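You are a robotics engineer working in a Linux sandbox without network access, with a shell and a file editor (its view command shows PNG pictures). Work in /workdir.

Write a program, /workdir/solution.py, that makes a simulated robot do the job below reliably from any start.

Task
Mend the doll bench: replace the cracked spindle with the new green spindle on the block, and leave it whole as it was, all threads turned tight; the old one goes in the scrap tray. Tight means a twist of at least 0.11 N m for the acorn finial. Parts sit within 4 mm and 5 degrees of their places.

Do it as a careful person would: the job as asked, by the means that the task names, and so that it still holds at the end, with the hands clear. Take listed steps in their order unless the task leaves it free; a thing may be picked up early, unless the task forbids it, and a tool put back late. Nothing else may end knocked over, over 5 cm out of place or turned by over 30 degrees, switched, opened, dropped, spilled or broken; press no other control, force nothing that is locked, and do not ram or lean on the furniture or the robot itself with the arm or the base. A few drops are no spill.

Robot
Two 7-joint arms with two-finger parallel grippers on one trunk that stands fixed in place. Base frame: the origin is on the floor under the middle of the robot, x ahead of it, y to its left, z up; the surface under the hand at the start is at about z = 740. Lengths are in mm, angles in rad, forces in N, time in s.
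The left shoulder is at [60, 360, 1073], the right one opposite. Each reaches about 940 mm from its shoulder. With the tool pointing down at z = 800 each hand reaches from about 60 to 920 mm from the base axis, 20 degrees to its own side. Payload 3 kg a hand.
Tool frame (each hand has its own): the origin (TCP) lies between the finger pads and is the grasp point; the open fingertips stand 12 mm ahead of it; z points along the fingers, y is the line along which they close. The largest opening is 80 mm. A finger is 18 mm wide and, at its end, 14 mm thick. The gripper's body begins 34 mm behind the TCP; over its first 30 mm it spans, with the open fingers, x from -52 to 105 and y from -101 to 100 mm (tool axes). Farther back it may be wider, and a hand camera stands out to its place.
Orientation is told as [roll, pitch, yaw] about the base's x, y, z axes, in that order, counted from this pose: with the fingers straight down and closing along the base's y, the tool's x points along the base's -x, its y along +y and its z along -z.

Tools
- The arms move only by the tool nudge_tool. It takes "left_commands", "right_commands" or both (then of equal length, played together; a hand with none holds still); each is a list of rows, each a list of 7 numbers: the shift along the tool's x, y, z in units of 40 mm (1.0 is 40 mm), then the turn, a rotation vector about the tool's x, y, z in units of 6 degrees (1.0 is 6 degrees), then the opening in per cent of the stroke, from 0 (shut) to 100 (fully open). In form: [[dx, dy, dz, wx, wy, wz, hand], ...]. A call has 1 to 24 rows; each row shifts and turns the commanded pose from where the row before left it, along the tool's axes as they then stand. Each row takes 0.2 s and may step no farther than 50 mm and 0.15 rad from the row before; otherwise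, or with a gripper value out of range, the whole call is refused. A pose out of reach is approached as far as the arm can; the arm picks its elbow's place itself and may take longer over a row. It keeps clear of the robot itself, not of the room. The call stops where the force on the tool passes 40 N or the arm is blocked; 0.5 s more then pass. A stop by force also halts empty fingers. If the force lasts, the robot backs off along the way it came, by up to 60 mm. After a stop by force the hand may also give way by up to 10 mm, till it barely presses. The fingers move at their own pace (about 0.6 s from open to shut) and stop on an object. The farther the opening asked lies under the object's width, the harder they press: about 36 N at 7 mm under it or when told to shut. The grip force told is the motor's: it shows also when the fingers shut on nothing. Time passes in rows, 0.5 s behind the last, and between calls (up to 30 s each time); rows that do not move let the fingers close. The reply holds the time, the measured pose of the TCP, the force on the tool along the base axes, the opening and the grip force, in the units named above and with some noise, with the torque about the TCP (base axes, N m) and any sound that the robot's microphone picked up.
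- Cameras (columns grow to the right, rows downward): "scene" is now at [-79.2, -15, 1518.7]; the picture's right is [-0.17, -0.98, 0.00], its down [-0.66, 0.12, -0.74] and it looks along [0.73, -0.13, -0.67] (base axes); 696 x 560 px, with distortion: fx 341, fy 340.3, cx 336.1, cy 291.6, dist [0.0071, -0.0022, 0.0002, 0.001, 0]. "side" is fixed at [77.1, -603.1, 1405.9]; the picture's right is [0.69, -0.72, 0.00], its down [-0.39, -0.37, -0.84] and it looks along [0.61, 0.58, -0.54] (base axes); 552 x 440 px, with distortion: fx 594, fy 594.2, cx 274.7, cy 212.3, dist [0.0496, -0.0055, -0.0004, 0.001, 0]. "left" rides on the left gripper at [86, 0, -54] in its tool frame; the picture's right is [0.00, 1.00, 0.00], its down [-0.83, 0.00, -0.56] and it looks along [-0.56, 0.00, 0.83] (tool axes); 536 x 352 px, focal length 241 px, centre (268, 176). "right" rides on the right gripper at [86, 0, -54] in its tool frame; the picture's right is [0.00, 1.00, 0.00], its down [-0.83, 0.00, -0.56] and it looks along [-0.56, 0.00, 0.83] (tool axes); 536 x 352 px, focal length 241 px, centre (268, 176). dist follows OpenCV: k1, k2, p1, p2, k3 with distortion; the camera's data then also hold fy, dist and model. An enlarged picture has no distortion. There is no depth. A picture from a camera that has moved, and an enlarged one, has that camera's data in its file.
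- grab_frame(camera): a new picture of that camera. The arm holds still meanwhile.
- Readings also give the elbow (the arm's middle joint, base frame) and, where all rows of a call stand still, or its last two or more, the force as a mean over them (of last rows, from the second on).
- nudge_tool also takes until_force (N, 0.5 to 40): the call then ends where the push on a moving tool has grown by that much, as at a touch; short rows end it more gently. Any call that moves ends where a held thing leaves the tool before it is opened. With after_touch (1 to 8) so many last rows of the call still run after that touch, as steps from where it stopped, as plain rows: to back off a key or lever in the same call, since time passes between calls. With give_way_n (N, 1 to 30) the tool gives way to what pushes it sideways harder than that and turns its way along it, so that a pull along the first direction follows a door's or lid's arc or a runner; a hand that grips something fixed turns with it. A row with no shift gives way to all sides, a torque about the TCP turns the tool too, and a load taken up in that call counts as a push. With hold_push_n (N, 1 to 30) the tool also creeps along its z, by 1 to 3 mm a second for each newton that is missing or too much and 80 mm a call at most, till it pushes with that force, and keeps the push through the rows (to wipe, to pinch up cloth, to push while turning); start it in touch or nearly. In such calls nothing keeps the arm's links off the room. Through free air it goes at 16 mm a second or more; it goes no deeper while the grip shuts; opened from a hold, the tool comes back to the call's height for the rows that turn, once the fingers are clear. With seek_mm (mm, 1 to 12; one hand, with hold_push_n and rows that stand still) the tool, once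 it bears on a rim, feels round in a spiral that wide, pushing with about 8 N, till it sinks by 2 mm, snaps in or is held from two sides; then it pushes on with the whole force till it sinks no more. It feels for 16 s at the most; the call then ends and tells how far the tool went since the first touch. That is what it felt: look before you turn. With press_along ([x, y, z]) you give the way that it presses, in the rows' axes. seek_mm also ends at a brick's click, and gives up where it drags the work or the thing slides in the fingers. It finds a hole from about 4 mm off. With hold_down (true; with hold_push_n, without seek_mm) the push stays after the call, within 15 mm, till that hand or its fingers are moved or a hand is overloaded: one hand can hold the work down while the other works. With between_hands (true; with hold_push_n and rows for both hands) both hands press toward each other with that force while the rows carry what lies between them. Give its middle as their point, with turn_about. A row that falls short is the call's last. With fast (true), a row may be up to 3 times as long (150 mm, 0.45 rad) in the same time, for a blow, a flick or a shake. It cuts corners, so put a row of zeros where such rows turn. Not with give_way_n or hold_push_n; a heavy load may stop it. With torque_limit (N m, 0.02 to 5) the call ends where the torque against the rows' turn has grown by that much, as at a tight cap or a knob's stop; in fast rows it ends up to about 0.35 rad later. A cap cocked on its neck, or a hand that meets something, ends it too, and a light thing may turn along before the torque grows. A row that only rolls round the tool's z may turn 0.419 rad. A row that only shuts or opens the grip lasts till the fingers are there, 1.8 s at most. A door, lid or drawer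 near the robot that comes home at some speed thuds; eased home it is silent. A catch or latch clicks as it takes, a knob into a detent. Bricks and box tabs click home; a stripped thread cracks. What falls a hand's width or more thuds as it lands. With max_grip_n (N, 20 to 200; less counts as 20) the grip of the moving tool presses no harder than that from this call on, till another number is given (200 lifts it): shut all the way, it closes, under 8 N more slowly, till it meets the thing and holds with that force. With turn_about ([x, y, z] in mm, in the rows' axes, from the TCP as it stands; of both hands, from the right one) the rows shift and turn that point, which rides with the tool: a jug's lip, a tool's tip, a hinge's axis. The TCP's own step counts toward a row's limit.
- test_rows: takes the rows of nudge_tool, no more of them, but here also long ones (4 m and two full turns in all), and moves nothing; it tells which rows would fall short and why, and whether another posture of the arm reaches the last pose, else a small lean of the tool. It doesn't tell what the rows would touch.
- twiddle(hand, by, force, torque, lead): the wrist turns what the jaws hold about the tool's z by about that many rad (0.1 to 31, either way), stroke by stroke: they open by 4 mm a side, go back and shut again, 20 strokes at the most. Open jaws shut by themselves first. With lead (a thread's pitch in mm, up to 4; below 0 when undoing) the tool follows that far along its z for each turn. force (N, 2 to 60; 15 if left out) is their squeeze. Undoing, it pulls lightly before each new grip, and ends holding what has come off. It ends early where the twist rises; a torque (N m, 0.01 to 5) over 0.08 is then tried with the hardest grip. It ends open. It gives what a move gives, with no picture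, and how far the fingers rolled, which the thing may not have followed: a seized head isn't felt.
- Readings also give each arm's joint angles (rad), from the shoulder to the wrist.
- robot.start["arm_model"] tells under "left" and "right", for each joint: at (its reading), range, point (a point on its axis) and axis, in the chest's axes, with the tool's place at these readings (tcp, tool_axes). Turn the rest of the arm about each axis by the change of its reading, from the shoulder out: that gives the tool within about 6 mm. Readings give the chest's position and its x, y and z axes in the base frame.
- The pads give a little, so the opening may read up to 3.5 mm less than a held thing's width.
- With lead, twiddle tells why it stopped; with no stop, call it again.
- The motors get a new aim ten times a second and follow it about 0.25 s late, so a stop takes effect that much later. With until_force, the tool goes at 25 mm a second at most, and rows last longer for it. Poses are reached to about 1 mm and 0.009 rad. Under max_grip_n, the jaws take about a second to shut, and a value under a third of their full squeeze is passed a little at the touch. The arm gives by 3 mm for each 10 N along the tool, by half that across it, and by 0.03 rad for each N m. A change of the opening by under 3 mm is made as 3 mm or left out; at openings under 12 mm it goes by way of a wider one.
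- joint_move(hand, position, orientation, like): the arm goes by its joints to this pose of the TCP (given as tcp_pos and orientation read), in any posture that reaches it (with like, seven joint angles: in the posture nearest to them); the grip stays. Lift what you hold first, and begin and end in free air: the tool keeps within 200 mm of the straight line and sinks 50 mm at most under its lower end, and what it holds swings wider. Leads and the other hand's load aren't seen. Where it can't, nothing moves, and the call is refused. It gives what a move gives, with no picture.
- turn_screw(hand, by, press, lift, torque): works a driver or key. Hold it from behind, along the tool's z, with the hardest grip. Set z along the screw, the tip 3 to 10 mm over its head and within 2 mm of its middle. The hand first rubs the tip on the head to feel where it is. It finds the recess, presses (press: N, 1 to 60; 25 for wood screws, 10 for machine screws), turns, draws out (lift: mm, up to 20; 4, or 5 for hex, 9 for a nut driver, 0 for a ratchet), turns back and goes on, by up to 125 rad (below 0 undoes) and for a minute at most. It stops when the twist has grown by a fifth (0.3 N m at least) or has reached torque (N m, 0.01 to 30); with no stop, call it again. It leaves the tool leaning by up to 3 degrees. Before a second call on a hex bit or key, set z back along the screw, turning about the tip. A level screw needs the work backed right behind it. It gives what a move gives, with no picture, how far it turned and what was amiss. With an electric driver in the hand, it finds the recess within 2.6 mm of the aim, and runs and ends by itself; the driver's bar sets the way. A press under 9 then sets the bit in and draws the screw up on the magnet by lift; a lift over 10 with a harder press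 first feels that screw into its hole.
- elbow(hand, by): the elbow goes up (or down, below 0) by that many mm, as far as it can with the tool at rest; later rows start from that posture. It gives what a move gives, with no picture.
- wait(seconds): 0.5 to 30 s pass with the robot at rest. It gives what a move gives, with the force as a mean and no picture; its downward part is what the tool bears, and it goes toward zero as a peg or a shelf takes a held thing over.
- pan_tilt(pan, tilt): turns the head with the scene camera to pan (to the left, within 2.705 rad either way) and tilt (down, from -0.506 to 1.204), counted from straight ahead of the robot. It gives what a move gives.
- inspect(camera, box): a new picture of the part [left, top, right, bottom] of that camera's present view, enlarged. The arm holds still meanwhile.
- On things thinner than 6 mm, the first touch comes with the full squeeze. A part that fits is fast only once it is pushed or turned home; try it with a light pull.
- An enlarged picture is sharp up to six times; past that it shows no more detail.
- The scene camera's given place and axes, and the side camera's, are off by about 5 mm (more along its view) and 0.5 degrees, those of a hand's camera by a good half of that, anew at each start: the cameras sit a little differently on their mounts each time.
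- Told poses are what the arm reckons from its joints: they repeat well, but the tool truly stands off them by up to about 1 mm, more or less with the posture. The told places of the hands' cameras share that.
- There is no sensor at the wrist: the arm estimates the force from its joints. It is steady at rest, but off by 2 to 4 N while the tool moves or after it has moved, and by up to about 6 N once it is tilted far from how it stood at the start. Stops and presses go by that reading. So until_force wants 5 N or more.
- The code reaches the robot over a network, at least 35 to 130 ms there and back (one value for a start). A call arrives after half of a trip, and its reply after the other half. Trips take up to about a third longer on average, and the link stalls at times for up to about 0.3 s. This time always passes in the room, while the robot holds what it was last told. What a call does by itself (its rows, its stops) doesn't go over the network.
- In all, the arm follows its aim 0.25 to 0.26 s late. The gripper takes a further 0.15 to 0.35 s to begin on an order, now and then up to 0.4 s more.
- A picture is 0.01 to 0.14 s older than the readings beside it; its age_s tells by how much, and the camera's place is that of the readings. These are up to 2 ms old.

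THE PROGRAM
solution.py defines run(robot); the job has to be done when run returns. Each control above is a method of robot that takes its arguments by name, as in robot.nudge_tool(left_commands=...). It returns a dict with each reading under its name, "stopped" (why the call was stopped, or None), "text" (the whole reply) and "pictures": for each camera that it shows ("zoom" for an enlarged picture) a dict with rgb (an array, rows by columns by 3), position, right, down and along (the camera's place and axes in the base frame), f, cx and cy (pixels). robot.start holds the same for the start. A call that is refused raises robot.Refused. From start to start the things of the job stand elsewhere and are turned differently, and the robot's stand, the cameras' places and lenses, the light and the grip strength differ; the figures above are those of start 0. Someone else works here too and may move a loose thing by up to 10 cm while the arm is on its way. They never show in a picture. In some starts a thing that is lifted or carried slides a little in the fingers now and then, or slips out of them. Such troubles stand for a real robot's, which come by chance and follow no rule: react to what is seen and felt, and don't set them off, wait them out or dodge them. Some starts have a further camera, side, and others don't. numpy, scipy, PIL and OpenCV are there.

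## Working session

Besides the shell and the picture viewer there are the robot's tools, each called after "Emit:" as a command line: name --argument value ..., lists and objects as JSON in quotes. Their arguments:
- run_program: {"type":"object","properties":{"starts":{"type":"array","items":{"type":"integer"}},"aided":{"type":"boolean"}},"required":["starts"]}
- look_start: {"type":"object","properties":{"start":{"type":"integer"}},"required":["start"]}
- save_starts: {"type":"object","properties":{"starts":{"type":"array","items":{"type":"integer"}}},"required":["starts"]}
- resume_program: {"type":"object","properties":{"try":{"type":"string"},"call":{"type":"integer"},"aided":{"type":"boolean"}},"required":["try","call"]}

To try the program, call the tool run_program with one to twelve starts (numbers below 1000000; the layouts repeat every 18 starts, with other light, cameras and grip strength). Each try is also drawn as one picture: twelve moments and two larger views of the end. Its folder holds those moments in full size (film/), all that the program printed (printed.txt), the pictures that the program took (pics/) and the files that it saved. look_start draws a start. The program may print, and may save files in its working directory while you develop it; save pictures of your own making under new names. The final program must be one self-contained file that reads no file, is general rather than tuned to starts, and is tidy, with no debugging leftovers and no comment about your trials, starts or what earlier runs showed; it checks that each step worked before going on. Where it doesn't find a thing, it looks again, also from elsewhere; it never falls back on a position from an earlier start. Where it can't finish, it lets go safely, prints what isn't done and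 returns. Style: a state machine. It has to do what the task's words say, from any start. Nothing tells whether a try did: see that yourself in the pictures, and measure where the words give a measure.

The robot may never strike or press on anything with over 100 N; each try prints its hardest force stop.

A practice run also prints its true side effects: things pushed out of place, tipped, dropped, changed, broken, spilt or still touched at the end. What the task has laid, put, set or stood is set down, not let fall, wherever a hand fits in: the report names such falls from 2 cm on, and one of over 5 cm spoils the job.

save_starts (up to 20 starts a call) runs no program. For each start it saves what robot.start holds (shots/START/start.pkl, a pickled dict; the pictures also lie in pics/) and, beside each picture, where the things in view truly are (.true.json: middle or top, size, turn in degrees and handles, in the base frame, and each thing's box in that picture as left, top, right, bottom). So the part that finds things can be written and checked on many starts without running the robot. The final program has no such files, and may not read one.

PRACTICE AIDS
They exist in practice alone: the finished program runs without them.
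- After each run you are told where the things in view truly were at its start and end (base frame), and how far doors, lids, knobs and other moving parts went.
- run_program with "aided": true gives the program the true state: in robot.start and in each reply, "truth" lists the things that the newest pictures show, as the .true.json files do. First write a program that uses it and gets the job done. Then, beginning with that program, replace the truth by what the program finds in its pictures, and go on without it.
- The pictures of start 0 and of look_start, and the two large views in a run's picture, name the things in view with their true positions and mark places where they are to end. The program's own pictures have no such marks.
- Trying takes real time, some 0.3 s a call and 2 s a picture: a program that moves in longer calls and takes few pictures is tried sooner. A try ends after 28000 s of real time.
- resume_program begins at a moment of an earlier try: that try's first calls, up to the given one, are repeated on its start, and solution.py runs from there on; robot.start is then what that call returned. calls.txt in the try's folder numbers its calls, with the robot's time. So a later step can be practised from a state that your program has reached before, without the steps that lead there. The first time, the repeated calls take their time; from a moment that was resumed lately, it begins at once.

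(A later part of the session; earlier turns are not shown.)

```bash
cd /workdir && cat dev/src/p4_hand.py dev/src/p5_room.py
```

```text
# --------------------------------------------------------------------------------- hands

RATED_GRIP = 36.0
PAD_MIDDLE = np.array([0.0, 0.0, 3.5])


class Setback(Exception):
    """A step went wrong in a way that a fresh look and another try may mend."""


class Cramped(Setback):
    """A hand has no room for its next step."""


class Hand:
    """One arm with its gripper and camera. It is moved on from the pose it was last told."""

    def __init__(self, robot, name, readings):
        self.robot, self.name, self.readings = robot, name, readings
        chest = pose(readings["chest position"], np.array(readings["chest axes"]).T)
        self.arm = Arm(readings["arm_model"][name], chest)
        self.side = np.sign(self.arm.shoulder[1])
        self.camera = Camera(name, readings["pictures"][name], self.pose)
        self.aim = self.pose
        self.opening = min(self.width, 80.0)
        self.hardest = RATED_GRIP
        self.load = None        # the part held,
        self.grip = None        # and its pose in the tool frame

    def read(self, key):
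        return np.array(self.readings[f"{self.name}_{key}"], float)

    @property
    def pose(self):
        axes = Rotation.from_euler("xyz", self.read("orientation")).as_matrix()
        return pose(self.read("tcp_pos"), axes * (-1, 1, -1))

    @property
    def width(self):
        return float(self.read("gripper_width"))

    def has_lost_load(self):
        return self.load is not None and self.width < self.load.width - 4

    def call(self, control, /, **arguments):
        reply = getattr(self.robot, control)(**arguments)
        self.readings.update(reply)
        return reply

    def play(self, steps, **options):
        """One row for each (pose, opening); returns why the rows were stopped, if they were."""
        for first in range(0, len(steps), 24):
            rows = []
            for goal, self.opening in steps[first:first + 24]:
                step = np.linalg.inv(self.aim) @ goal
                turning = Rotation.from_matrix(step[:3, :3]).as_rotvec(degrees=True)
                rows.append(np.round([*step[:3, 3] / 40, *turning / 6, self.opening / 0.8], 7).tolist())
                self.aim = goal
            reply = self.call("nudge_tool", **{f"{self.name}_commands": rows}, **options)
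            stop = reply["stopped"] or ("out of reach" if "out of reach" in reply["text"] else None)
            if stop or "hold_push_n" in options:
                self.aim = self.pose
            if stop:
                return stop
        return None

    def follow(self, path, opening=None, **options):
        opening = self.opening if opening is None else opening
        return self.play([(where, opening) for where in path + path[-1:]], **options)

    def reach(self, goal, step=20.0, **options):
        """A straight move that may end at a touch."""
        return self.follow(self.arm.between(self.aim, goal, step, step * 0.006), **options)

    def go(self, path, opening=None):
        """A move through free air, which has to arrive."""
        stop = self.follow(path, opening)
        shift, angle = gap(self.pose, path[-1])
        if not stop and (shift > 1.3 or angle > 0.013):
            self.aim = self.pose
            stop = self.reach(path[-1], 10)
        if stop:
            raise Setback(f"the {self.name} hand was stopped: {stop}")

    def move(self, goal, step=20.0, opening=None):
        self.go(self.arm.between(self.aim, goal, step, min(step * 0.006, 0.14)), opening)

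    def lift_elbow(self):
        """Brings the elbow back up if it has drifted aside, as all clearances count on that."""
        joints = np.vstack([self.read("joint angles"), self.arm.solve(self.aim[None])[0]])
        now, wanted = self.arm.chain(joints)[0][:, 3]
        if np.linalg.norm(wanted - now) > 70:
            self.call("elbow", hand=self.name, by=float(abs(wanted[2] - now[2]) + 12))

    def open(self, width):
        self.play([(self.aim, width)])

    def shut(self, force=None):
        """Grips with about this force, or else as hard as it can."""
        limit = force * RATED_GRIP / self.hardest if force else 200
        self.play([(self.aim, 0.0)] * 2, max_grip_n=limit)
        if not force:
            self.hardest = max(float(self.read("finger_force")), 20.0)

    def roll(self, start, angle):
        """Poses from the start on that turn the hand about its own line, anticlockwise from above."""
        count = int(abs(angle) / 0.41) + 1
        return [start @ turn("z", -angle * i / count) for i in range(1, count + 1)]

    def push(self, force, line=None, **options):
        """Presses straight down with this force, on the plumb line through a pose if given."""
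        where = self.aim if line is None else at_height(line, self.aim[2, 3])
        along = [float(x) for x in -where[2, :3]]
        return self.play([(where, self.opening)] * 3, hold_push_n=force, press_along=along, **options)

    def sink(self, goal, force):
        """Goes down in short steps till it is at the goal or meets this force."""
        free = self.read("wrist_force")[2]
        for where in self.arm.between(self.aim, goal, 4, 0.1):
            stop = self.follow([where])
            if stop:
                raise Setback(f"the {self.name} hand was stopped: {stop}")
            if self.read("wrist_force")[2] - free > force:
                return

    def resting_force(self):
        """The upward force on the tool, at rest."""
        self.call("wait", seconds=0.5)
        return float(self.read("wrist_force")[2])

    def balls(self, joints, tools, opening=None):
        extra = finger_balls(self.width if opening is None else opening)
        return self.arm.balls(joints, tools, extra)

    def balls_now(self):
        middles, radii = self.balls(self.read("joint angles")[None], self.pose[None])
        return middles[0], radii


# -------------------------------------------------------------- the things and their room

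HOVER = 62.0    # the height over a grasp at which a hand stops to look


def lean_of(grasp):
    """How far a part in this grasp leans on the table when the hand tilts all it can there."""
    tilt, extra = tilt_of(grasp), 19 * DEG * (grasp[2, 3] > 60)
    return tilt - np.clip(tilt, -29 * DEG - extra, 46 * DEG + extra)


def awkwardness(grasp):
    return abs(grasp[0, 3]) / 5 + 12 * abs(tilt_of(grasp)) + 90 * abs(lean_of(grasp))


class Thing:
    """Something on the table: its shape, its last known pose and the parts that it carries."""

    def __init__(self, name, shape):
        self.name, self.shape, self.pose = name, shape, None
        self.boxes, self.skin = bounds(shape), skin(shape)
        self.round = bool(np.ptp(self.boxes[..., 0]) < 50)
        self.riders = []
        self.base = None            # the thing that it rides on,
        self.rest = None            # and its pose in that thing's frame

    def members(self):
        return [self] + self.riders

    def solids(self):
        return placed(self.shape, self.pose)

    def whole(self):
        """Its shape with those of its riders."""
        return self.shape + [solid for part in self.riders for solid in placed(part.shape, part.rest)]

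    def settle(self, where):
        self.pose = where
        for part in self.riders:
            part.pose = where @ part.rest

    def distance(self, points):
        local = apply(np.linalg.inv(self.pose), points)
        squares = np.full(local.shape[:-1], np.inf)
        for low, high in self.boxes:
            outside = np.maximum(np.maximum(low - local, local - high), 0)
            squares = np.minimum(squares, np.einsum("...i,...i", outside, outside))
        return np.sqrt(squares)


class Part(Thing):
    """A piece of the bench, with its seat there and the way it is gripped."""

    def __init__(self, name, shape, seat, grip_z, width, clear):
        super().__init__(name, shape)
        self.seat = pose(seat)      # its pose in the bench's frame
        self.grip_z = grip_z        # of the grasp point above its foot
        self.width = width          # what the jaws read on it
        self.clear = clear          # the lift that frees it from the bench

    def put_on(self, base, rest=None):
        if self.base:
            self.base.riders.remove(self)
        self.base, self.rest = base, rest
        if base:
            base.riders.append(self)
            self.pose = None if base.pose is None else base.pose @ rest

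    def grasps(self):
        """Tool poses on the upright part, in its own frame."""
        return [tool_pose(UP * self.grip_z, a * DEG) for a in range(0, 360, 10 if self.round else 180)]

    def lying(self):
        return LYING if self.shape is SPINDLE else ACORN_LYING

    def awkward_grasps(self, rest):
        """Tilted and off-centre ones, to fetch the part out of a tight spot or to stand it up."""
        tilts = np.array([-28, -14, 0, 15, 30, 45] + [55] * (self.shape is ACORN)) * DEG
        heights = 1 + 12 * np.cos(tilts) + 9 * abs(np.sin(tilts))
        if stands(rest):
            xs = [0] if self.round else np.linspace(-94, 94, 9)
            heights += self.grip_z - 13
        else:
            xs = (-38, -20, 10, 40) if self.shape is SPINDLE else [4]
        yaws = np.arange(0, 360, 15 if self.round and stands(rest) else 180) * DEG
        to_part = UPRIGHT if stands(rest) else np.linalg.inv(self.lying())
        return [to_part @ tool_pose((x, 0, z), yaw, tilt)
                for x in xs for yaw in yaws for z, tilt in zip(heights, tilts)]

    def askew_grasps(self, rest):
        """Those for a part with no room to either side; shutting, the jaws turn it."""
        xs = [2] if self.shape is ACORN else (-15, 15)
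        skews = [30, 45] + [58] * self.round + [74, 90] * (self.shape is ACORN)
        to_part = UPRIGHT if stands(rest) else np.linalg.inv(self.lying())
        return [to_part @ tool_pose((x, 0, 17), yaw * DEG, tilt * DEG)
                for x in xs for skew in skews for yaw in (skew, -skew, 180 + skew, 180 - skew)
                for tilt in (-28, -14, 0, 15, 30, 45)]

    def opening(self, grasp):
        """The jaws' opening on the way to a grasp; it is wide where they close askew."""
        if abs(grasp[2 if self.round else 0, 1]) > 0.3:
            return 46 if self.shape is ACORN else 80
        return max(self.width + 17, 30)

    def set_down(self, grip):
        """How the part will rest when set down from this grip, and the tool's pose for that.

        A spindle that can't be brought upright is laid; a finial that leans rights itself.
        """
        grasp = np.linalg.inv(grip)
        if not lean_of(grasp):
            return UPRIGHT, grasp
        if self.shape is SPINDLE:
            return LYING, LYING @ grasp
        return UPRIGHT, tool_pose(UP * 18, yaw_of(grasp), tilt_of(grasp) - lean_of(grasp))

    def fallen_rests(self):
        if self.shape is ACORN:
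            return [UPRIGHT] + [turn("z", a * DEG) @ ACORN_LYING for a in range(0, 360, 45)]
        return [UPRIGHT] + [LYING] * (self.shape is SPINDLE) + [CREST_LYING] * (self.shape is CREST)


class Room:
    """Tells how much clearance poses of a hand leave, and finds ways between them."""

    def __init__(self, hands, things):
        self.hands, self.things, self.map = hands, things, None

    def standing(self, skip=()):
        held = [hand.load for hand in self.hands]
        return [t for t in self.things if t.pose is not None and t not in held and t not in skip]

    def solids(self, skip=()):
        return [solid for thing in self.standing(skip) for solid in thing.solids()]

    def distance(self, points, skip=()):
        result = self.map.distance(points) if self.map else np.full(points.shape[:-1], 500.0)
        for thing in self.standing(skip):
            result = np.minimum(result, thing.distance(points))
        return result

    def clearance(self, hand, goals, opening=None, touch=(), skip=(), slack=0.12, alone=False,
                  laden=True):
        """For each goal the least gap to anything; far below 0 where it is out of easy reach.

        Fingers and load may meet the things in touch; those in skip count for nothing.
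        """
        goals = np.array(goals)
        joints, slacks = hand.arm.solve(goals)
        middles, radii = hand.balls(joints, goals, opening)
        body, fingers = slice(0, -14), slice(-14, None)
        gaps = [self.distance(middles[:, body], skip) - radii[body],
                middles[:, body, 2] - radii[body] - TABLE_Z + 5,
                self.distance(middles[:, fingers], [*skip, *touch]) - radii[fingers]]
        if hand.load and laden:
            points = apply(hand.grip, hand.load.skin) @ goals[:, :3, :3].transpose(0, 2, 1)
            points += goals[:, None, :3, 3]
            gaps.append(self.distance(points, [*skip, *touch]))
            middles = np.concatenate([middles, points[:, ::3]], 1)
            radii = np.concatenate([radii, np.zeros(points[:, ::3].shape[1])])
        for other in self.hands:
            if other is not hand and not alone:
                gaps += [np.linalg.norm(middles - middle, axis=2) - radii - radius
                         for middle, radius in zip(*other.balls_now())]
        return np.where(slacks > slack, np.hstack(gaps).min(1), 100 * slacks - 200)

    def access(self, hand, goals, **options):
        """The room that the hand has at each goal and on its way down to it."""
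        return np.min([self.clearance(hand, raised(np.array(goals), height), **options)
                       for height in np.linspace(0, HOVER, 4)], axis=0)

    def by_room(self, hand, goals, costs=0, **options):
        """The indices of the goals with room, those with much of it and little turning first."""
        room = self.access(hand, goals, **options)
        now = hand.arm.unwound_yaw(hand.aim)
        turning = np.array([abs(hand.arm.unwound_yaw(goal) - now) for goal in goals])
        order = np.argsort(1.5 * turning + costs - np.minimum(room, 25))
        return order[room[order] >= -2]

    def way(self, hand, goal, opening=None):
        """The corners of the shortest clear way: straight, level, or level with an upright hand."""
        start = hand.aim
        low, high = sorted((start[2, 3], goal[2, 3]))
        heights = [high, low] + [z for z in np.arange(low + 30, 1200, 40) if z < high]
        heights += list(np.arange(high + 30, 1200, 40))
        ways = [[start, goal]]
        for ends in ((start, goal), (hand.arm.upright(start), hand.arm.upright(goal))):
            ways += [[start, at_height(ends[0], z), at_height(ends[1], z), goal] for z in heights]
        best, most = None, -20
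        for way in ways:
            path = sum((hand.arm.between(a, b, 15, 0.15) for a, b in zip(way, way[1:])), [start])
            room = self.clearance(hand, path, opening, slack=0.03)
            wanted = np.full(len(room), 22.0)
            for end, spot in ((0, start), (-1, goal)):
                away = np.linalg.norm((np.array(path) - spot)[:, :2, 3], axis=1)
                wanted = np.minimum(wanted, room[end] - 3 + 0.5 * away)
            lack = (room - wanted).min()
            if lack > most and room.min() > min(2, room[0], room[-1]) - 3.5:
                best, most = way, lack
            if lack >= 0:
                break
        return best

    def travel(self, hand, goal, opening=None):
        way, path = self.way(hand, goal, opening), []
        if way is None:
            raise Setback(f"the {hand.name} hand has no clear way to {goal[:3, 3].round()}")
        for a, b in zip(way, way[1:]):
            if max(gap(a, b)) > 0.01 or b is goal:
                path += path[-1:] + hand.arm.between(a, b, 42, 0.14)
        joints = hand.arm.solve(np.array(path))[0]
        swings_elbow = np.ptp(joints[:, 4]) > 0.5 and joints[:, 5].min() < 0.9
        count = 4 if swings_elbow else len(path)
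        hand.lift_elbow()
        for first in range(0, len(path), count):
            hand.go(path[first:first + count], opening)
            hand.lift_elbow()
```

```bash
cd /workdir && cat dev/src/p7_plans.py dev/src/p3_arms.py
```

```text
# --------------------------------------------------------------------------------- plans

HOLD_TILT = -64 * DEG
HANGING = np.linalg.inv(tool_pose(UP * SPINDLE_GRIP_Z, 0))     # the grip on a pulled spindle
LYING_GRASPS = [np.linalg.inv(LYING) @ tool_pose((-28, 0, 13 + 0.1 * tilt), yaw, tilt * DEG)
                for yaw in (0, np.pi) for tilt in (0, 14, 26)]
Laying = namedtuple("Laying", "spindle arc")    # its pose when laid, and the tool's way there


def moved(points, poses):
    """The points as each of the poses places them."""
    return np.asarray(points, float) @ poses[:, :3, :3].transpose(0, 2, 1) + poses[:, None, :3, 3]


def short_of(values, wanted):
    return np.maximum(wanted - values, 0)


def hold_poses(bench, spot):
    """The holder's way onto this spot of the seat: back and high, back, over it, on it."""
    x, y = spot
    return [bench @ tool_pose((x, y, SEAT_Z + z), np.pi / 2, HOLD_TILT)
            for y, z in ((-140, 130), (-100, 30), (y, 30), (y, 15.5))]


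def layings(middle, grip):
    """The ways to lay a spindle down from this grip, with its middle over that pose.

    One that hangs is stood on its foot and tipped over; it then turns about the fingertips.
    """
    spindle = middle @ LYING
    if abs(grip[2, 2]) < 0.9:
        return [Laying(spindle, [spindle @ np.linalg.inv(grip)])]
    length = grip[2, 3] - 10.5
    tips = [(SPINDLE_LENGTH / 2 - length * np.sin(lean), 0, length * np.cos(lean) + 4 * np.sin(lean))
            for lean in np.linspace(27, 77, 11) * DEG]
    return [Laying(spindle, [middle @ tool_pose(tip, np.pi * (side > 0), side * tilt) @ pose(-10 * UP)
                             for tip, tilt in zip(tips, np.linspace(27, last_tilt, 11) * DEG)])
            for side, last_tilt in ((1, 27), (1, 14), (1, 0), (-1, 0))]


class Planner:
    """Chooses where the bench, the parts and the hands go."""

    def __init__(self, scene, worker, holder):
        self.scene, self.worker, self.holder = scene, worker, holder
        self.thread_spot = (-30 * holder.side, -60)     # leaves room round both finials

    @property
    def pull_spot(self):
        x = self.scene.cracked.seat[0, 3]
        return x - 17 * np.sign(x), -27

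    def on_holders_side(self, poses):
        return (np.linalg.inv(self.scene.bench.pose) @ poses)[..., 1, 3] < -60

    def lookout(self, side, distance, height):
        """A clear pose of the worker whose camera sees the bench from that side, or None."""
        bench = self.scene.bench.pose
        yaw = heading(bench[:3, 0]) + side + np.pi
        place = bench[:3, 3] - distance * level(yaw) + UP * height
        homeward = level(heading(self.worker.arm.shoulder - place))
        goals = [tool_pose(place + homeward * back, yaw) for back in range(0, 121, 20)]
        room = self.scene.clearance(self.worker, goals, 60, slack=0.25)
        return next((goal for goal, free in zip(goals, room) if free > 20), None)

    def watch_pose(self):
        """A pose of the holder whose camera faces the bench's back."""
        bench = self.scene.bench.pose
        goals = [bench @ turn("z", a * DEG) @ tool_pose((0, -215, 250), np.pi / 2, -42 * DEG)
                 for a in (0, 10, -10, 20, -20)]
        room = self.scene.clearance(self.holder, goals, 80, slack=0.25, alone=True)
        return goals[int(np.argmax(np.minimum(room, 25)))]

    def bench_way(self, goal):
        """Poses of the bench on the clearest of a few ways to the goal, and the room it leaves."""
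        scene, bench = self.scene, self.scene.bench
        start, end = (np.array([*apply(where, BENCH_MIDDLE), heading(where[:3, 0])])
                      for where in (bench.pose, goal))
        end[3] = start[3] + wrapped(end[3] - start[3])
        points = skin(bench.whole())
        best, most = None, -np.inf
        for shifted, turned in ((0.5, 0.5), (1, 0), (0, 1), (0.5, 0), (1, 0.5)):
            via = start + (end - start) * (shifted, shifted, 0, turned)
            way = [bench.pose]
            for a, b in ((start, via), (via, end)):
                count = int(max(np.linalg.norm(b[:3] - a[:3]) / 14, abs(b[3] - a[3]) / 0.08)) + 1
                way += [pose(row[:3]) @ turn("z", row[3]) @ pose(-BENCH_MIDDLE)
                        for row in np.linspace(a, b, count + 1)[1:]]
            swept = moved(points, np.array(way))
            room = np.minimum(scene.distance(swept, bench.members()).min(1),
                              scene.map.inland(swept[:, points[:, 2] < 5]).min(1))
            room = room.min() + max(0, 15 - room[0])
            if room > most + 3:
                best, most = way, room
            if room > 25:
                break
        return best, most

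    def bench_carrier(self, goal, opening):
        """A hand, and its grasp on the top part, that can bring the bench to the goal."""
        top = self.scene.top_part()
        way = raised(np.array(self.bench_way(goal)[0]) @ top.rest, HOVER)

        def ease(choice):
            hand, grasp = choice
            room = self.scene.access(hand, [top.pose @ grasp], opening=opening, skip=[top], alone=True)
            return min(room[0] + 15, 100 * hand.arm.solve(way @ grasp)[1].min(), 25)

        return max(itertools.product((self.worker, self.holder), top.grasps()), key=ease)

    def work_pose(self):
        """The nearest pose of the bench at which both hands work with ease."""
        scene, bench = self.scene, self.scene.bench
        now, members = bench.pose, bench.members()
        goals, costs = [], []
        for facing in (60, 70, 80, 90, 100):
            yaw = -self.holder.side * facing * DEG - np.pi / 2
            for shift in itertools.product(range(-260, 261, 20), range(-260, 261, 20), [0]):
                goals.append(pose(apply(now, BENCH_MIDDLE) + shift) @ turn("z", yaw) @ pose(-BENCH_MIDDLE))
                costs.append(np.linalg.norm(shift) + 40 * abs(wrapped(yaw - heading(now[:3, 0]))))
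        goals, costs = np.array(goals), np.array(costs)

        def demand(values, least, wanted):
            nonlocal goals, costs
            costs = (costs + 200 * short_of(values, wanted) / (wanted - least))[values > least]
            goals = goals[values > least]
            if not len(goals):
                raise Setback("there is no place to work on the bench")

        posts = [(x, 0, 250) for x in POST_XS]
        reach = np.linalg.norm((moved(posts, goals) - self.worker.arm.shoulder)[..., :2], axis=2)
        demand(np.minimum(770 - reach.max(1), reach.min(1) - 380), 0, 35)
        demand(scene.map.inland(moved(bench.skin[bench.skin[:, 2] < 5], goals)).min(1), 25, 50)
        demand(scene.distance(moved(bench.skin, goals), members).min(1), 12, 45)
        demand(scene.map.distance(moved(posts, goals)).min(1), 110, 140)
        if scene.new.base is not bench:
            demand(scene.new.distance(moved([(x, 0, 100) for x in (-88, 0, 88)], goals)).min(1), 70, 150)
        for part in scene.loose_parts():
            demand(part.distance(moved(bench.skin * (1, 1, 0), goals)).min(1), 40, 80)
        for step in (hold_poses(np.eye(4), self.pull_spot)[3], *hold_poses(np.eye(4), self.thread_spot)[1::2]):
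            demand(self.holder.arm.solve(goals @ step)[1], 0.3, 0.55)
            demand(scene.clearance(self.holder, goals @ step, 24, skip=members, alone=True), 5, 15)
        order = np.argsort(costs)[:60]
        goals, costs = goals[order], costs[order]
        demand(np.array([self.bench_way(goal)[1] for goal in goals]), 8, 22)
        best, least = None, np.inf
        for i in np.argsort(costs)[:12]:
            if costs[i] < least:
                bench.settle(goals[i])
                room = self.scrap_room()
                bench.settle(now)
                if costs[i] + 15 * max(0, 15 - room) < least:
                    best, least = goals[i], costs[i] + 15 * max(0, 15 - room)
        return best

    def home_pose(self, first):
        """The nearest pose to its first one that the bench can be brought to."""
        shifts = sorted(itertools.product(range(-100, 101, 20), range(-100, 101, 20), [0]),
                        key=np.linalg.norm)
        goals = (pose(shift) @ first for shift in shifts)
        return next((goal for goal in goals if self.bench_way(goal)[1] > 4), self.scene.bench.pose)

    def bare_poses(self, near, radius):
        """Level poses, turned all ways, on bare table within this distance of a point."""
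        spots = self.scene.map.spots
        spots = spots[(np.rint(spots / 10) % 2 == 0).all(1)]
        spots = spots[np.linalg.norm(spots - near[:2], axis=1) < radius]
        turns = np.array([turn("z", a * DEG) for a in range(0, 360, 30)])
        return (np.array([pose((*spot, TABLE_Z)) for spot in spots])[:, None] @ turns).reshape(-1, 4, 4)

    def parking_pose(self, hand):
        """Where to put down the held part, with room left for the boards that come off next."""
        scene = self.scene
        try:
            for board in (scene.rail, scene.crest):
                if board.base is scene.cracked.base is scene.bench:
                    grasp = max(board.grasps(), key=lambda g: hand.arm.solve(board.pose @ [g])[1])
                    board.pose = self.free_spot(hand, board, np.linalg.inv(grasp))
            return self.free_spot(hand, hand.load, hand.grip)
        except Setback:
            scene.bench.settle(scene.bench.pose)
            return self.free_spot(hand, hand.load, hand.grip)
        finally:
            scene.bench.settle(scene.bench.pose)

    def free_spot(self, hand, part, grip):
        """A level pose on bare table for a part in this grip: near by and out of the way."""
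        scene, worker = self.scene, self.worker
        rest, tool = part.set_down(grip)
        next_grasp = min(part.awkward_grasps(rest),
                         key=lambda grasp: awkwardness(grasp) - 100 * grasp[:3, 1] @ tool[:3, 1])
        poses, body = self.bare_poses(worker.arm.shoulder, 770), apply(rest, part.skin)
        feet = moved(body[body[:, 2] < 5], poses)
        inland, apart = scene.map.inland(feet).min(1), scene.distance(feet, [part]).min(1)
        free = (inland > 25) & (apart > 14)
        poses, feet, inland, apart = poses[free], feet[free], inland[free], apart[free]
        goals, again = poses @ tool, poses @ rest @ next_grasp
        turning = abs(wrapped(np.arctan2(-goals[:, 0, 1], goals[:, 1, 1]) - yaw_of(hand.aim)))
        reach = np.linalg.norm((poses[:, :3, 3] - worker.arm.shoulder)[:, :2], axis=1)
        costs = (np.linalg.norm((goals - hand.aim)[:, :2, 3], axis=1) + 25 * turning
                 + 3 * short_of(inland, 90) + 0.4 * short_of(apart, 48) ** 2
                 + 3 * short_of(scene.map.distance(feet + 150 * UP).max(1), 200)
                 + 2 * short_of(scene.bench.distance(poses[:, :3, 3] + 60 * UP), 200)
                 + 2 * short_of(700, reach) + 600 * self.on_holders_side(poses))
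        options = {"opening": part.opening(next_grasp), "skip": [part], "slack": 0.25, "laden": False}
        order, best, least = np.argsort(costs), None, np.inf
        for first in range(0, len(order), 400):
            batch = order[first:first + 400]
            if costs[batch[0]] > least:
                break
            room = np.minimum(scene.clearance(hand, goals[batch], **options),
                              scene.clearance(worker, again[batch], alone=True, **options))
            twist = sum(abs(each.arm.solve(there[batch])[0][:, 4])
                        for each, there in ((hand, goals), (worker, again)))
            totals = np.where(room > 5, costs[batch] + 20 * short_of(room, 22) + 150 * twist, np.inf)
            if totals.min() < least:
                best, least = poses[batch[totals.argmin()]], totals.min()
        if best is None:
            raise Setback(f"there is no place to put down the {part.name}")
        return best

    def laying_room(self, hand, layings, alone=False, touch=()):
        return np.minimum(*(self.scene.clearance(hand, [laying.arc[end] for laying in layings], 24, touch,
                                                 [self.scene.cracked], 0.2, alone, laden=False)
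                            for end in (0, -1)))

    def tray_laying(self, hand, grip, alone=False):
        """The best way to lay a spindle in the tray from this grip, and the room it leaves."""
        tray = self.scene.tray
        outline = [(54, 0, 0), (-54, 0, 0), *itertools.product((-42, -18), (-28, 28), [0])]
        options, margins = [], []
        for x, y, yaw in itertools.product((-14, 0, 14), (-14, 0, 14), range(0, 360, 20)):
            middle = pose((x, y, TRAY_FLOOR)) @ turn("z", yaw * DEG)
            margin = (TRAY_SIZE - 3 - abs(apply(middle, outline)[:, :2])).min()
            if margin > 8:
                options += layings(tray.pose @ middle, grip)
                margins += [margin] * (len(options) - len(margins))
        room = np.minimum(self.laying_room(hand, options, alone, [tray]), 18)
        best = int(np.argmax(room + 0.4 * np.minimum(margins, 20)))
        return options[best], room[best]

    def scrap_grasps(self, hand):
        """The grasps on a lying spindle with which this hand has most room at the tray, and that room."""
        rooms = [self.tray_laying(hand, np.linalg.inv(grasp), True)[1] for grasp in LYING_GRASPS]
        return [grasp for grasp, room in zip(LYING_GRASPS, rooms) if room > max(rooms) - 5], max(rooms)

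    def scrap_room(self):
        """The room that is left at the tray, less some if it takes the holder to get there."""
        room = self.tray_laying(self.worker, HANGING, alone=True)[1]
        return room if room > 11 else max(room, self.scrap_grasps(self.holder)[1] - 7)

    def handover_laying(self, giver, taker):
        """A way to lay the spindle on the table where the other hand can pick it up."""
        scene = self.scene
        middles = self.bare_poses(taker.arm.shoulder, 760)
        middles = middles[np.linalg.norm((middles[:, :3, 3] - giver.arm.shoulder)[:, :2], axis=1) < 760]
        around = moved(list(itertools.product((-55, 0, 55), (-25, 25), [5])), middles)
        space = np.minimum(scene.map.inland(around) - 25, scene.distance(around)).min(1)
        order = np.argsort(-space)[:300]
        options = [laying for middle in middles[order] for laying in layings(middle, giver.grip)]
        space = np.repeat(space[order], len(options) // len(order))
        picks = [scene.clearance(taker, [laying.spindle @ grasp for laying in options], 30,
                                 slack=0.25, alone=True) for grasp in self.scrap_grasps(taker)[0]]
        room = np.minimum(self.laying_room(giver, options), np.max(picks, axis=0))
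        if room.max() < 3:
            raise Setback("there is no place to hand the spindle over")
        return options[int(np.argmax(np.minimum(room, 14) + 0.1 * np.minimum(space, 70)))]


# ---------------------------------------------------------------------------------- arms

HAND_BALLS = np.array(      # x, y, z and radius, in the tool frame
    [(0, y, z, 23) for y in np.linspace(-81, 81, 7) for z in (-55, -90)]
    + [(-35, 0, -64, 23), (88, 0, -65, 22), (58, 0, -85, 15), (35, 0, -100, 15),
       (0, 0, -135, 52), (0, 0, -165, 70), (0, 0, -215, 52), (0, 0, -265, 52)], float)


def tool_pose(place, yaw, tilt=0.0):
    """Fingers down; at yaw 0 the camera looks along x. A tilt lifts the camera's side."""
    return pose(place) @ turn("z", yaw) @ turn("y", np.pi + tilt)


def yaw_of(tool):
    return heading(tool[:3, 1]) - np.pi / 2


def tilt_of(tool):
    return float(np.arctan2(-tool[:3, 2] @ level(yaw_of(tool)), -tool[2, 2]))


def finger_balls(width):
    finger = [(x, y, 10, 3) for x in (-7, 7) for y in (2, 12)]
    finger += [(0, 7, 2, 9), (0, 10, -10, 11), (0, 15, -24, 13)]
    return np.array([(x, side * (width / 2 + y), z, radius) for side in (-1, 1)
                     for x, y, z, radius in finger])


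class Arm:
    """One arm's kinematics, and balls that stand for its body."""

    def __init__(self, model, chest):
        self.at, self.limits = np.array(model["at"]), np.array(model["range"])
        self.points = apply(chest, model["point"])
        self.axes = np.array(model["axis"]) @ chest[:3, :3].T
        self.axes /= np.linalg.norm(self.axes, axis=1, keepdims=True)
        self.tool = chest @ pose(model["tcp"], np.array(model["tool_axes"]).T)
        self.shoulder = self.points[0]
        self.sign = np.sign(self.axes[0, 2])

    def middle_yaw(self, place):
        """The yaw of a hand over this place whose last joint is in the middle of its range."""
        return heading(place - self.shoulder) - self.sign * self.limits[6].mean()

    def unwound_yaw(self, tool):
        middle = self.middle_yaw(tool[:3, 3])
        return middle + wrapped(yaw_of(tool) - middle)

    def upright(self, tool):
        """The pose with its fingers straight down, turned back from the last joint's limit."""
        middle = self.middle_yaw(tool[:3, 3])
        return tool_pose(tool[:3, 3], np.clip(self.unwound_yaw(tool), middle - 2.5, middle + 2.5))

    def chain(self, joints):
        """For each row of joint angles: the joints' points and axes, and the tool's pose."""
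        moved = np.tile(np.eye(4), (len(joints), 1, 1))
        points, axes = np.zeros((2, len(joints), 7, 3))
        for i, (point, axis) in enumerate(zip(self.points, self.axes)):
            points[:, i] = moved[:, :3, :3] @ point + moved[:, :3, 3]
            axes[:, i] = moved[:, :3, :3] @ axis
            step = np.tile(np.eye(4), (len(joints), 1, 1))
            step[:, :3, :3] = Rotation.from_rotvec(np.outer(joints[:, i] - self.at[i], axis)).as_matrix()
            step[:, :3, 3] = point - step[:, :3, :3] @ point
            moved = moved @ step
        return points, axes, moved @ self.tool

    def solve(self, goals):
        """Elbow-up joint angles for the goals, and how far they are from limits and stretching."""
        joints = np.tile([0, 0.3, 0, 1.8, 0, 0.8, 0], (len(goals), 1))
        joints[:, 0] = [self.sign * heading(goal[:3, 3] - self.shoulder) for goal in goals]
        joints[:, 6] = [joints[i, 0] - self.sign * yaw_of(goal) for i, goal in enumerate(goals)]
        for _ in range(14):
            points, axes, tools = self.chain(joints)
            turning = Rotation.from_matrix(goals[:, :3, :3] @ tools[:, :3, :3].transpose(0, 2, 1))
            error = np.hstack([(goals - tools)[:, :3, 3] / 400, turning.as_rotvec()])
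            rates = np.concatenate([np.cross(axes, tools[:, None, :3, 3] - points) / 400, axes], 2)
            rates[:, 2] = 0
            step = np.linalg.solve(rates @ rates.transpose(0, 2, 1) + 1e-3 * np.eye(7),
                                   rates @ error[..., None])[..., 0]
            joints += step * np.minimum(1, 0.5 / (abs(step).max(1, keepdims=True) + 1e-9))
        middle = self.limits[6].mean()
        joints[:, 6] = middle + wrapped(joints[:, 6] - middle)
        slack = np.minimum(joints - self.limits[:, 0], self.limits[:, 1] - joints)
        elbow_bend = joints[:, 3] - 0.6
        wrist_bend = joints[:, 5] - np.where(abs(joints[:, 4]) > 0.3, 0.15, -0.17)
        slack = np.column_stack([slack, elbow_bend, wrist_bend]).min(1)
        return joints, np.where(np.linalg.norm(error, axis=1) < 0.005, slack, -1.0)

    def balls(self, joints, tools, extra):
        """Middles and radii of the forearm's and hand's balls, and of extra ones on the tool."""
        points, axes, _ = self.chain(joints)
        elbow, wrist, across = points[:, 3], points[:, 5], axes[:, 5]
        forearm = [(0, 0, 58), (0, 78, 58), (0, -78, 58), (0.25, 70, 50), (0.25, -70, 50),
                   (0.5, 0, 80), (0.75, 0, 75), (1, 0, 90)]
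        middles = [wrist + share * (elbow - wrist) + aside * across for share, aside, _ in forearm]
        hand = np.vstack([HAND_BALLS, extra])
        on_tool = hand[:, :3] @ tools[:, :3, :3].transpose(0, 2, 1) + tools[:, None, :3, 3]
        return (np.concatenate([np.stack(middles, 1), on_tool], 1),
                np.concatenate([[radius for *_, radius in forearm], hand[:, 3]]))

    def between(self, start, goal, step, angle_step):
        """Poses after the start up to the goal, turning the way the last joint allows.

        A hand that tilts far turns while it is upright, so its wrist is never stretched.
        """
        first, last = (np.array([self.unwound_yaw(end), tilt_of(end)]) for end in (start, goal))
        via = first
        if abs(last[1] - first[1]) > 28 * DEG:
            steep, tilted = sorted((start, goal), key=lambda end: abs(tilt_of(end)))
            via = (self.unwound_yaw(self.upright(tilted)), tilt_of(steep))
        turned = np.cumsum([0, *np.linalg.norm(np.diff([first, via, last], axis=0), axis=1) + 1e-9])
        count = int(max(np.linalg.norm((goal - start)[:3, 3]) / step, turned[2] / angle_step)) + 1
        return [tool_pose(start[:3, 3] + share * (goal - start)[:3, 3],
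                          *(np.interp(share * turned[2], turned, angles)
                            for angles in zip(first, via, last)))
                for share in np.arange(1, count) / count] + [goal]
```

```bash
cd /workdir && cat dev/src/p2_vision.py
```

```text
# -------------------------------------------------------------------------------- vision

Fit = namedtuple("Fit", "pose support count")
ON_TABLE = (60, 60, 0, 0, 0, 0.8)       # how far a fit may shift and turn, in the shape's axes
ROUND_ON_TABLE = (60, 60, 0, 0, 0, 0)
CAMERA_PLAY = (3, 3, 4, 0.006, 0.006, 0.006)
WORKTOP = block((480, 900), (-550, 450), (TABLE_Z - 1, TABLE_Z), PLAIN)
BALL_CORNERS = np.array([c for c in itertools.product((-1, 0, 1), repeat=3) if any(c)], float)
BALL_CORNERS *= 1.15 / np.linalg.norm(BALL_CORNERS, axis=1, keepdims=True)


def ramp(value, low, high):
    return np.clip((value - low) / (high - low), 0, 1).astype(np.float32)


def sample(image, pixels):
    """The image's values at these (x, y) places, 0 outside it."""
    return ndimage.map_coordinates(image, [pixels[..., 1], pixels[..., 0]], order=1)


def told_pose(picture):
    axes = np.column_stack([picture[key] for key in ("right", "down", "along")])
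    return pose(picture["position"], axes)


class Camera:
    """A camera, with what is known of how it sits differently from the way it is told."""

    def __init__(self, name, picture, carrier=np.eye(4)):
        self.name = name
        self.mount = np.linalg.inv(carrier) @ told_pose(picture)
        self.focal, self.centre = picture["f"], np.array([picture["cx"], picture["cy"]])
        self.size = np.array(picture["rgb"].shape[1::-1])
        self.error = np.zeros(6)

    def box(self, points, carrier=np.eye(4)):
        """The part of the picture that shows these points."""
        local = apply(np.linalg.inv(carrier @ self.mount), points)
        pixels = local[:, :2] / np.maximum(local[:, 2:], 10) * self.focal + self.centre
        low = np.clip(pixels.min(0), 0, self.size - 61)
        return [int(x) for x in (*low, *np.clip(pixels.max(0), low + 60, self.size - 1))]


class View:
    """A picture, sorted by colours, with the depth at which the robot's own parts cover it."""

    def __init__(self, camera, picture, fingers, balls):
        self.camera = camera
        self.told = told_pose(picture)
        self.focal = picture["f"]
        self.centre = np.array([picture["cx"], picture["cy"]]) - 0.5
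        rgb = picture["rgb"].astype(np.float32)
        self.size = np.array(rgb.shape[1::-1])
        self.cover = np.where(self.draw(fingers)[0] > 0, 0, np.inf)
        for middle, radius in balls:
            depth = apply(np.linalg.inv(self.pose), middle)[2] - radius
            inside = self.draw([Solid(middle + radius * BALL_CORNERS, HIDDEN)])[0] > 0
            self.cover[inside] = np.minimum(self.cover[inside], depth)
        self.cover = ndimage.minimum_filter(self.cover, 5)
        self.masked = self.cover < np.inf

        r, g, b = cv2.split(cv2.GaussianBlur(rgb, (0, 0), 0.6))
        self.tint = {GREEN: g - r, YELLOW: (r + g) / 2 - b, GREY: b - r, PALE: r - b}
        r, g, b = np.log(r + 8), np.log(g + 8), np.log(b + 8)
        green = ramp(g - np.maximum(r, b), 0.1, 0.26)
        yellow = np.minimum(ramp(np.minimum(r, g) - b, 0.6, 0.9), ramp(r - g, -0.15, -0.05))
        warmth = cv2.GaussianBlur(r - b, (0, 0), 1.0)
        dull = (green + yellow < 0.3) & ~self.masked
        table = dull & (self.draw([WORKTOP])[0] > 0)
        table |= np.sum(table) < 500
        warmth -= np.percentile(warmth[table], 70, method="nearest")
        light = g - np.median(g[table & (abs(warmth) < 0.06)])
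        grey = ramp(-warmth, 0.1, 0.26) * ramp(-light, -0.25, -0.05) * (1 - green)
        pale = ramp(warmth, 0.05, 0.17) * (1 - green) * (1 - yellow)
        self.light = light
        self.match = {GREEN: green, YELLOW: yellow, GREY: grey, PALE: pale}
        self.wood = dull & (abs(warmth) + 0.2 * np.maximum(light, 0) < 0.13)

    @property
    def pose(self):
        return self.told @ nudged(self.camera.error)

    def pixels(self, local):
        return local[..., :2] / np.maximum(local[..., 2:], 1.0) * self.focal + self.centre

    def project(self, points):
        return self.pixels(apply(np.linalg.inv(self.pose), points))

    def lookup(self, image, pixels, outside):
        x, y = np.moveaxis(np.rint(pixels).astype(int), -1, 0)
        inside = (x >= 0) & (y >= 0) & (x < self.size[0]) & (y < self.size[1])
        return np.where(inside, image[y * inside, x * inside], outside)

    def draw(self, solids):
        """An image of the solids' colours, the highest on top, and their rims in camera axes."""
        inverse = np.linalg.inv(self.pose)
        labels = np.zeros(self.size[::-1], np.uint8)
        rims = [None] * len(solids)
        for i in np.argsort([solid.corners[:, 2].max() for solid in solids], kind="stable"):
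            local = apply(inverse, solids[i].corners)
            ahead, behind = local[local[:, 2] >= 10], local[local[:, 2] < 10]
            if len(ahead) < 3:
                continue
            share = (ahead[:, None, 2:] - 10) / (ahead[:, None, 2:] - behind[:, 2:])
            cuts = ahead[:, None] + share * (behind - ahead[:, None])
            local = np.vstack([ahead, cuts.reshape(-1, 3)])
            pixels = self.pixels(local).astype(np.float32)
            hull = cv2.convexHull(pixels, returnPoints=False)[:, 0]
            cv2.fillConvexPoly(labels, np.rint(pixels[hull] * 8).astype(np.int32),
                               solids[i].colour, shift=3)
            rims[i] = local[hull]
        return labels, rims

    def taken_by(self, solids):
        """The pixels on or next to these solids."""
        return ndimage.maximum_filter(self.draw(solids)[0], 5) > 0

    def overlap(self, solids, others):
        """Pixels that both the solids and their patch of colour cover, and that either does."""
        colour = min(solid.colour for solid in solids)
        free = ~self.taken_by(others) & ~self.masked
        drawn, seen = self.draw(solids)[0] == colour, (self.match[colour] > 0.5) & free
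        patches, _ = ndimage.label(seen)
        seen = np.isin(patches, patches[drawn & seen])
        seen = ndimage.binary_dilation(seen) & free
        return np.sum(drawn & seen), np.sum(drawn & free | seen) + 0.15 * np.sum(drawn & ~free)

    def outline(self, solids, others):
        """Points on the colour edges that the solids should show, with normals and colours."""
        labels, rims = self.draw(solids + others)
        shown = [(rim, solid.colour) for rim, solid in zip(rims, solids)
                 if rim is not None and solid.colour != HIDDEN]
        if not shown:
            return np.zeros((0, 3)), np.zeros((0, 2)), np.zeros(0, int)
        starts = np.vstack([rim for rim, _ in shown])
        ends = np.vstack([np.roll(rim, -1, 0) for rim, _ in shown])
        colours = np.concatenate([np.full(len(rim), colour) for rim, colour in shown])
        steps = self.pixels(ends) - self.pixels(starts)
        lengths = np.linalg.norm(steps, axis=1) + 1e-9
        total = np.cumsum(lengths)
        along = np.arange(0.5, total[-1], np.clip(total[-1] / 400, 1.5, 4))
        edge = np.searchsorted(total, along)
        share = (1 - (total[edge] - along) / lengths[edge])[:, None]
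        near, far = (1 - share) / starts[edge, 2:], share / ends[edge, 2:]
        points = (starts[edge] * near + ends[edge] * far) / (near + far)
        normals = steps[edge, ::-1] * (1, -1) / lengths[edge, None]
        colours = colours[edge]
        pixels = self.pixels(points)
        inner = self.lookup(labels, pixels - 1.2 * normals, HIDDEN)
        outer = self.lookup(labels, pixels + 2.2 * normals, HIDDEN)
        plain = colours == PLAIN
        keep = (inner == colours) & (outer != colours) & (outer != HIDDEN)
        keep &= ~plain | (outer == GREEN) | (outer == YELLOW)
        keep &= points[:, 2] < self.lookup(self.cover, pixels, 0)
        normals[plain] *= -1
        return points[keep], normals[keep], np.where(plain, outer, colours)[keep]

    def relief(self, solids, shifts, within):
        """For each shift of the solids, the share of their outline where the brightness changes."""
        points, normals, _ = self.outline(solids, [])
        pixels = self.project(apply(self.pose, points) + shifts[:, None])
        x, y = (self.lookup(ndimage.gaussian_filter(self.light, 1, order), pixels, 0)
                for order in ((0, 1), (1, 0)))
        across = abs(x * normals[:, 0] + y * normals[:, 1]) - abs(x * normals[:, 1] - y * normals[:, 0])
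        counted = self.lookup(within & ~self.masked, pixels, False)
        return (ramp(across, 0.005, 0.025) * counted).sum(1) / ((0.7 * counted + 0.3).sum(1) + 1)

    def edges(self, pixels, normals, colours, reach):
        """How far along each normal the picture's edge lies, and how clear it is (0 to 1)."""
        offsets = np.arange(-reach - 3, reach + 3.1, 0.5)
        lines = pixels[:, None] + normals[:, None] * offsets[:, None]
        match, tint = np.zeros((2,) + lines.shape[:2])
        for colour in np.unique(colours):
            rows = colours == colour
            match[rows] = sample(self.match[colour], lines[rows])
            tint[rows] = sample(self.tint[colour], lines[rows])
        smooth = ndimage.uniform_filter1d(match, 3, axis=1)
        drop = smooth[:, 3:-9] - smooth[:, 9:-3]
        best = np.argmax(drop * (1 - 0.4 * abs(offsets[6:-6]) / reach), axis=1)
        rows = np.arange(len(best))
        window = best[:, None] + np.arange(2, 11)
        slope = np.maximum(-np.gradient(tint, axis=1)[rows[:, None], window], 1e-6) ** 2
        return (slope * offsets[window]).sum(1) / slope.sum(1), ramp(drop[rows, best], 0.2, 0.6)


def fit(shape, start, views, play, others=(), reach=12, calibrate=()):
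    """Moves the shape, and the cameras to calibrate, till its outline lies on the pictures'."""
    play = np.concatenate([play] + [CAMERA_PLAY] * len(calibrate)) + 1e-9
    state = np.concatenate([np.zeros(6)] + [camera.error for camera in calibrate])
    reaches = [r for r in (30, 20, 12, 8, 5) if r <= reach] + [3, 3, 3]
    for reach in reaches:
        where = start @ nudged(state[:6])
        slopes, misses, weights = [], [], []
        for view in views:
            points, normals, colours = view.outline(placed(shape, where), list(others))
            miss, weight = view.edges(view.pixels(points), normals, colours, reach)
            pull = np.column_stack([normals, -(normals * points[:, :2]).sum(1) / points[:, 2]])
            pull *= view.focal / points[:, 2:]
            to_shape = np.linalg.inv(where) @ view.pose
            own_pull = pull @ to_shape[:3, :3].T
            slope = np.zeros((len(points), len(state)))
            slope[:, :6] = np.hstack([own_pull, np.cross(apply(to_shape, points), own_pull)])
            if view.camera in calibrate:
                first = 6 + 6 * calibrate.index(view.camera)
                slope[:, first:first + 6] = -np.hstack([pull, np.cross(points, pull)])
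            slopes.append(slope)
            misses.append(miss)
            weights.append(weight)
        slope, miss, weight = np.vstack(slopes) * play, np.hstack(misses), np.hstack(weights)
        left = miss
        for scale in (0.6, 0.4, 0.25, 0.2):
            weighed = slope.T * weight / (1 + (left / (scale * reach)) ** 2) / 2
            step = np.linalg.solve(weighed @ slope + np.eye(len(state)), weighed @ miss - state / play)
            left = miss - slope @ step
        state += step * play
        for i, camera in enumerate(calibrate):
            camera.error = state[6 + 6 * i:12 + 6 * i].copy()
    agree = weight * (abs(left) < 1.5)
    leverage = np.column_stack([np.ones(len(left)), abs(slope[:, :6][:, play[:6] > 10])])
    support = np.min(agree @ leverage / (leverage.sum(0) + 1e-9))
    return Fit(start @ nudged(state[:6]), float(support), len(left))


def candidates(shape, views, spots, others, count=6):
    """The likeliest poses of a shape on these spots of the table."""
    solids = [solid for solid in shape if solid.colour < PLAIN]
    random = np.random.default_rng(0)
    core, colours = [], []
    for solid in solids:
        number = int(np.clip(np.ptp(solid.corners, axis=0).max() / 8, 2, 20))
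        core.append(random.dirichlet(np.full(len(solid.corners), 2 / len(solid.corners)), number)
                    @ solid.corners)
        colours += [solid.colour] * number
    core, colours = np.vstack(core), np.array(colours)
    corners = np.vstack([solid.corners for solid in solids])
    low, high = corners.min(0) - 16, corners.max(0) + 16
    shares = [(x, y, 0.5) for x in np.linspace(0, 1, 5) for y in np.linspace(0, 1, 5)
              if {x, y} & {0, 1}]
    halo = low + np.array(shares) * (high - low)
    anchor = core[np.argmin(np.linalg.norm(core[:, :2], axis=1))]

    maps = []
    for view in views:
        unseen = view.taken_by(others) | view.masked
        match = {c: ndimage.maximum_filter(view.match[c], 3) for c in set(colours)}
        match[0] = np.maximum.reduce(list(match.values()))
        maps.append({c: np.where(unseen, np.nan, image) for c, image in match.items()})

    def shows(points, colour):
        values = np.array([view.lookup(match[colour], view.project(points), np.nan)
                           for view, match in zip(views, maps)])
        axes = (0,) + tuple(range(2, values.ndim))
        return np.nansum(values, axes) / (np.isfinite(values).sum(axes) + 0.1 * values[0, 0].size)

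    if len(spots):
        spots = spots[shows(spots + anchor * UP, 0) > 0.45]
    if not len(spots):
        return []
    size = np.ptp(corners[:, :2], axis=0).max()
    yaws = np.arange(0, 360, 6 if size > 50 else 360) * DEG
    scores = np.zeros((len(spots), len(yaws)))
    for k, yaw in enumerate(yaws):
        for colour in set(colours):
            points = apply(turn("z", yaw), core[colours == colour])
            scores[:, k] += shows(spots[:, None] + points, colour) / len(set(colours))
        scores[:, k] -= 0.7 * shows(spots[:, None] + apply(turn("z", yaw), halo), 0)
    found = []
    while len(found) < count and scores.max() > 0.2:
        i, k = np.unravel_index(scores.argmax(), scores.shape)
        found.append(pose(spots[i]) @ turn("z", yaws[k]))
        close = np.linalg.norm(spots - spots[i], axis=1) < 25
        scores[np.ix_(close, abs(wrapped(yaws - yaws[k])) < 0.5)] = 0
    return found


def find(shape, views, spots, others):
    """Fits of a shape to whatever looks like it on these spots of the table."""
    fits = [fit(shape, guess, views, ON_TABLE, others, reach=8)
            for guess in candidates(shape, views, spots, others)]
    return [result for result in fits if result.count >= 15]


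class TableMap:
    """Where the table is bare, and how far any point is from unknown things on it or from walls."""

    CELL = 10.0
    CORNER = np.array([250.0, -850.0, TABLE_Z])
    SHAPE = (100, 170, 40)
    STEEPEST, TALLEST = 2.7, 280.0      # of what is taken to rise behind the bare table

    def __init__(self, views, known):
        cells = np.stack([*np.indices(self.SHAPE[:2]), np.zeros(self.SHAPE[:2])], -1)
        cells = cells * self.CELL + self.CORNER
        seen, bare, covered = np.zeros((3,) + self.SHAPE[:2])
        for view in views:
            pixels = view.project(cells)
            taken = view.taken_by(known)
            open_to_view = view.lookup(~taken & ~view.masked, pixels, False)
            seen += open_to_view
            bare += open_to_view & view.lookup(view.wood, pixels, False)
            covered += view.lookup(taken, pixels, False)
        top = np.where(seen > 0, bare > 0.4 * seen, covered > 0)
        top |= ndimage.binary_closing(top, np.ones((3, 3))) & (covered > 0)
        blobs, count = ndimage.label(~top)
        top |= (np.bincount(blobs.ravel(), minlength=count + 1) < 10)[blobs]
        blobs, _ = ndimage.label(ndimage.binary_opening(top, np.ones((3, 3))))
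        self.top = blobs == 1 + np.bincount(blobs.ravel(), minlength=2)[1:].argmax()
        self.spots = cells[self.top][:, :2]
        self.walls = self.spots[:, 1].min() - 5, self.spots[:, 1].max() + 5
        self.shore = ndimage.distance_transform_edt(self.top) * self.CELL

        rows = np.arange(self.SHAPE[0])[:, None]
        front = np.median(self.top.argmax(0)[self.top.any(0)])
        last_bare = np.maximum.accumulate(np.where(self.top, rows, front + 3), axis=0)
        self.heights = np.clip((rows - last_bare) * self.CELL * self.STEEPEST, 0, self.TALLEST)
        empty = np.arange(self.SHAPE[2]) * self.CELL >= self.heights[..., None]
        self.distances = (ndimage.distance_transform_edt(empty) - 0.5) * self.CELL

    def index(self, points):
        return np.moveaxis((np.asarray(points) - self.CORNER) / self.CELL, -1, 0)

    def inland(self, points):
        """How far these points lie within the bare table."""
        return ndimage.map_coordinates(self.shore, self.index(points)[:2], order=1)

    def distance(self, points):
        things = ndimage.map_coordinates(self.distances, self.index(points), order=1, mode="nearest")
        return np.minimum.reduce([things, points[..., 1] - self.walls[0], self.walls[1] - points[..., 1]])
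```

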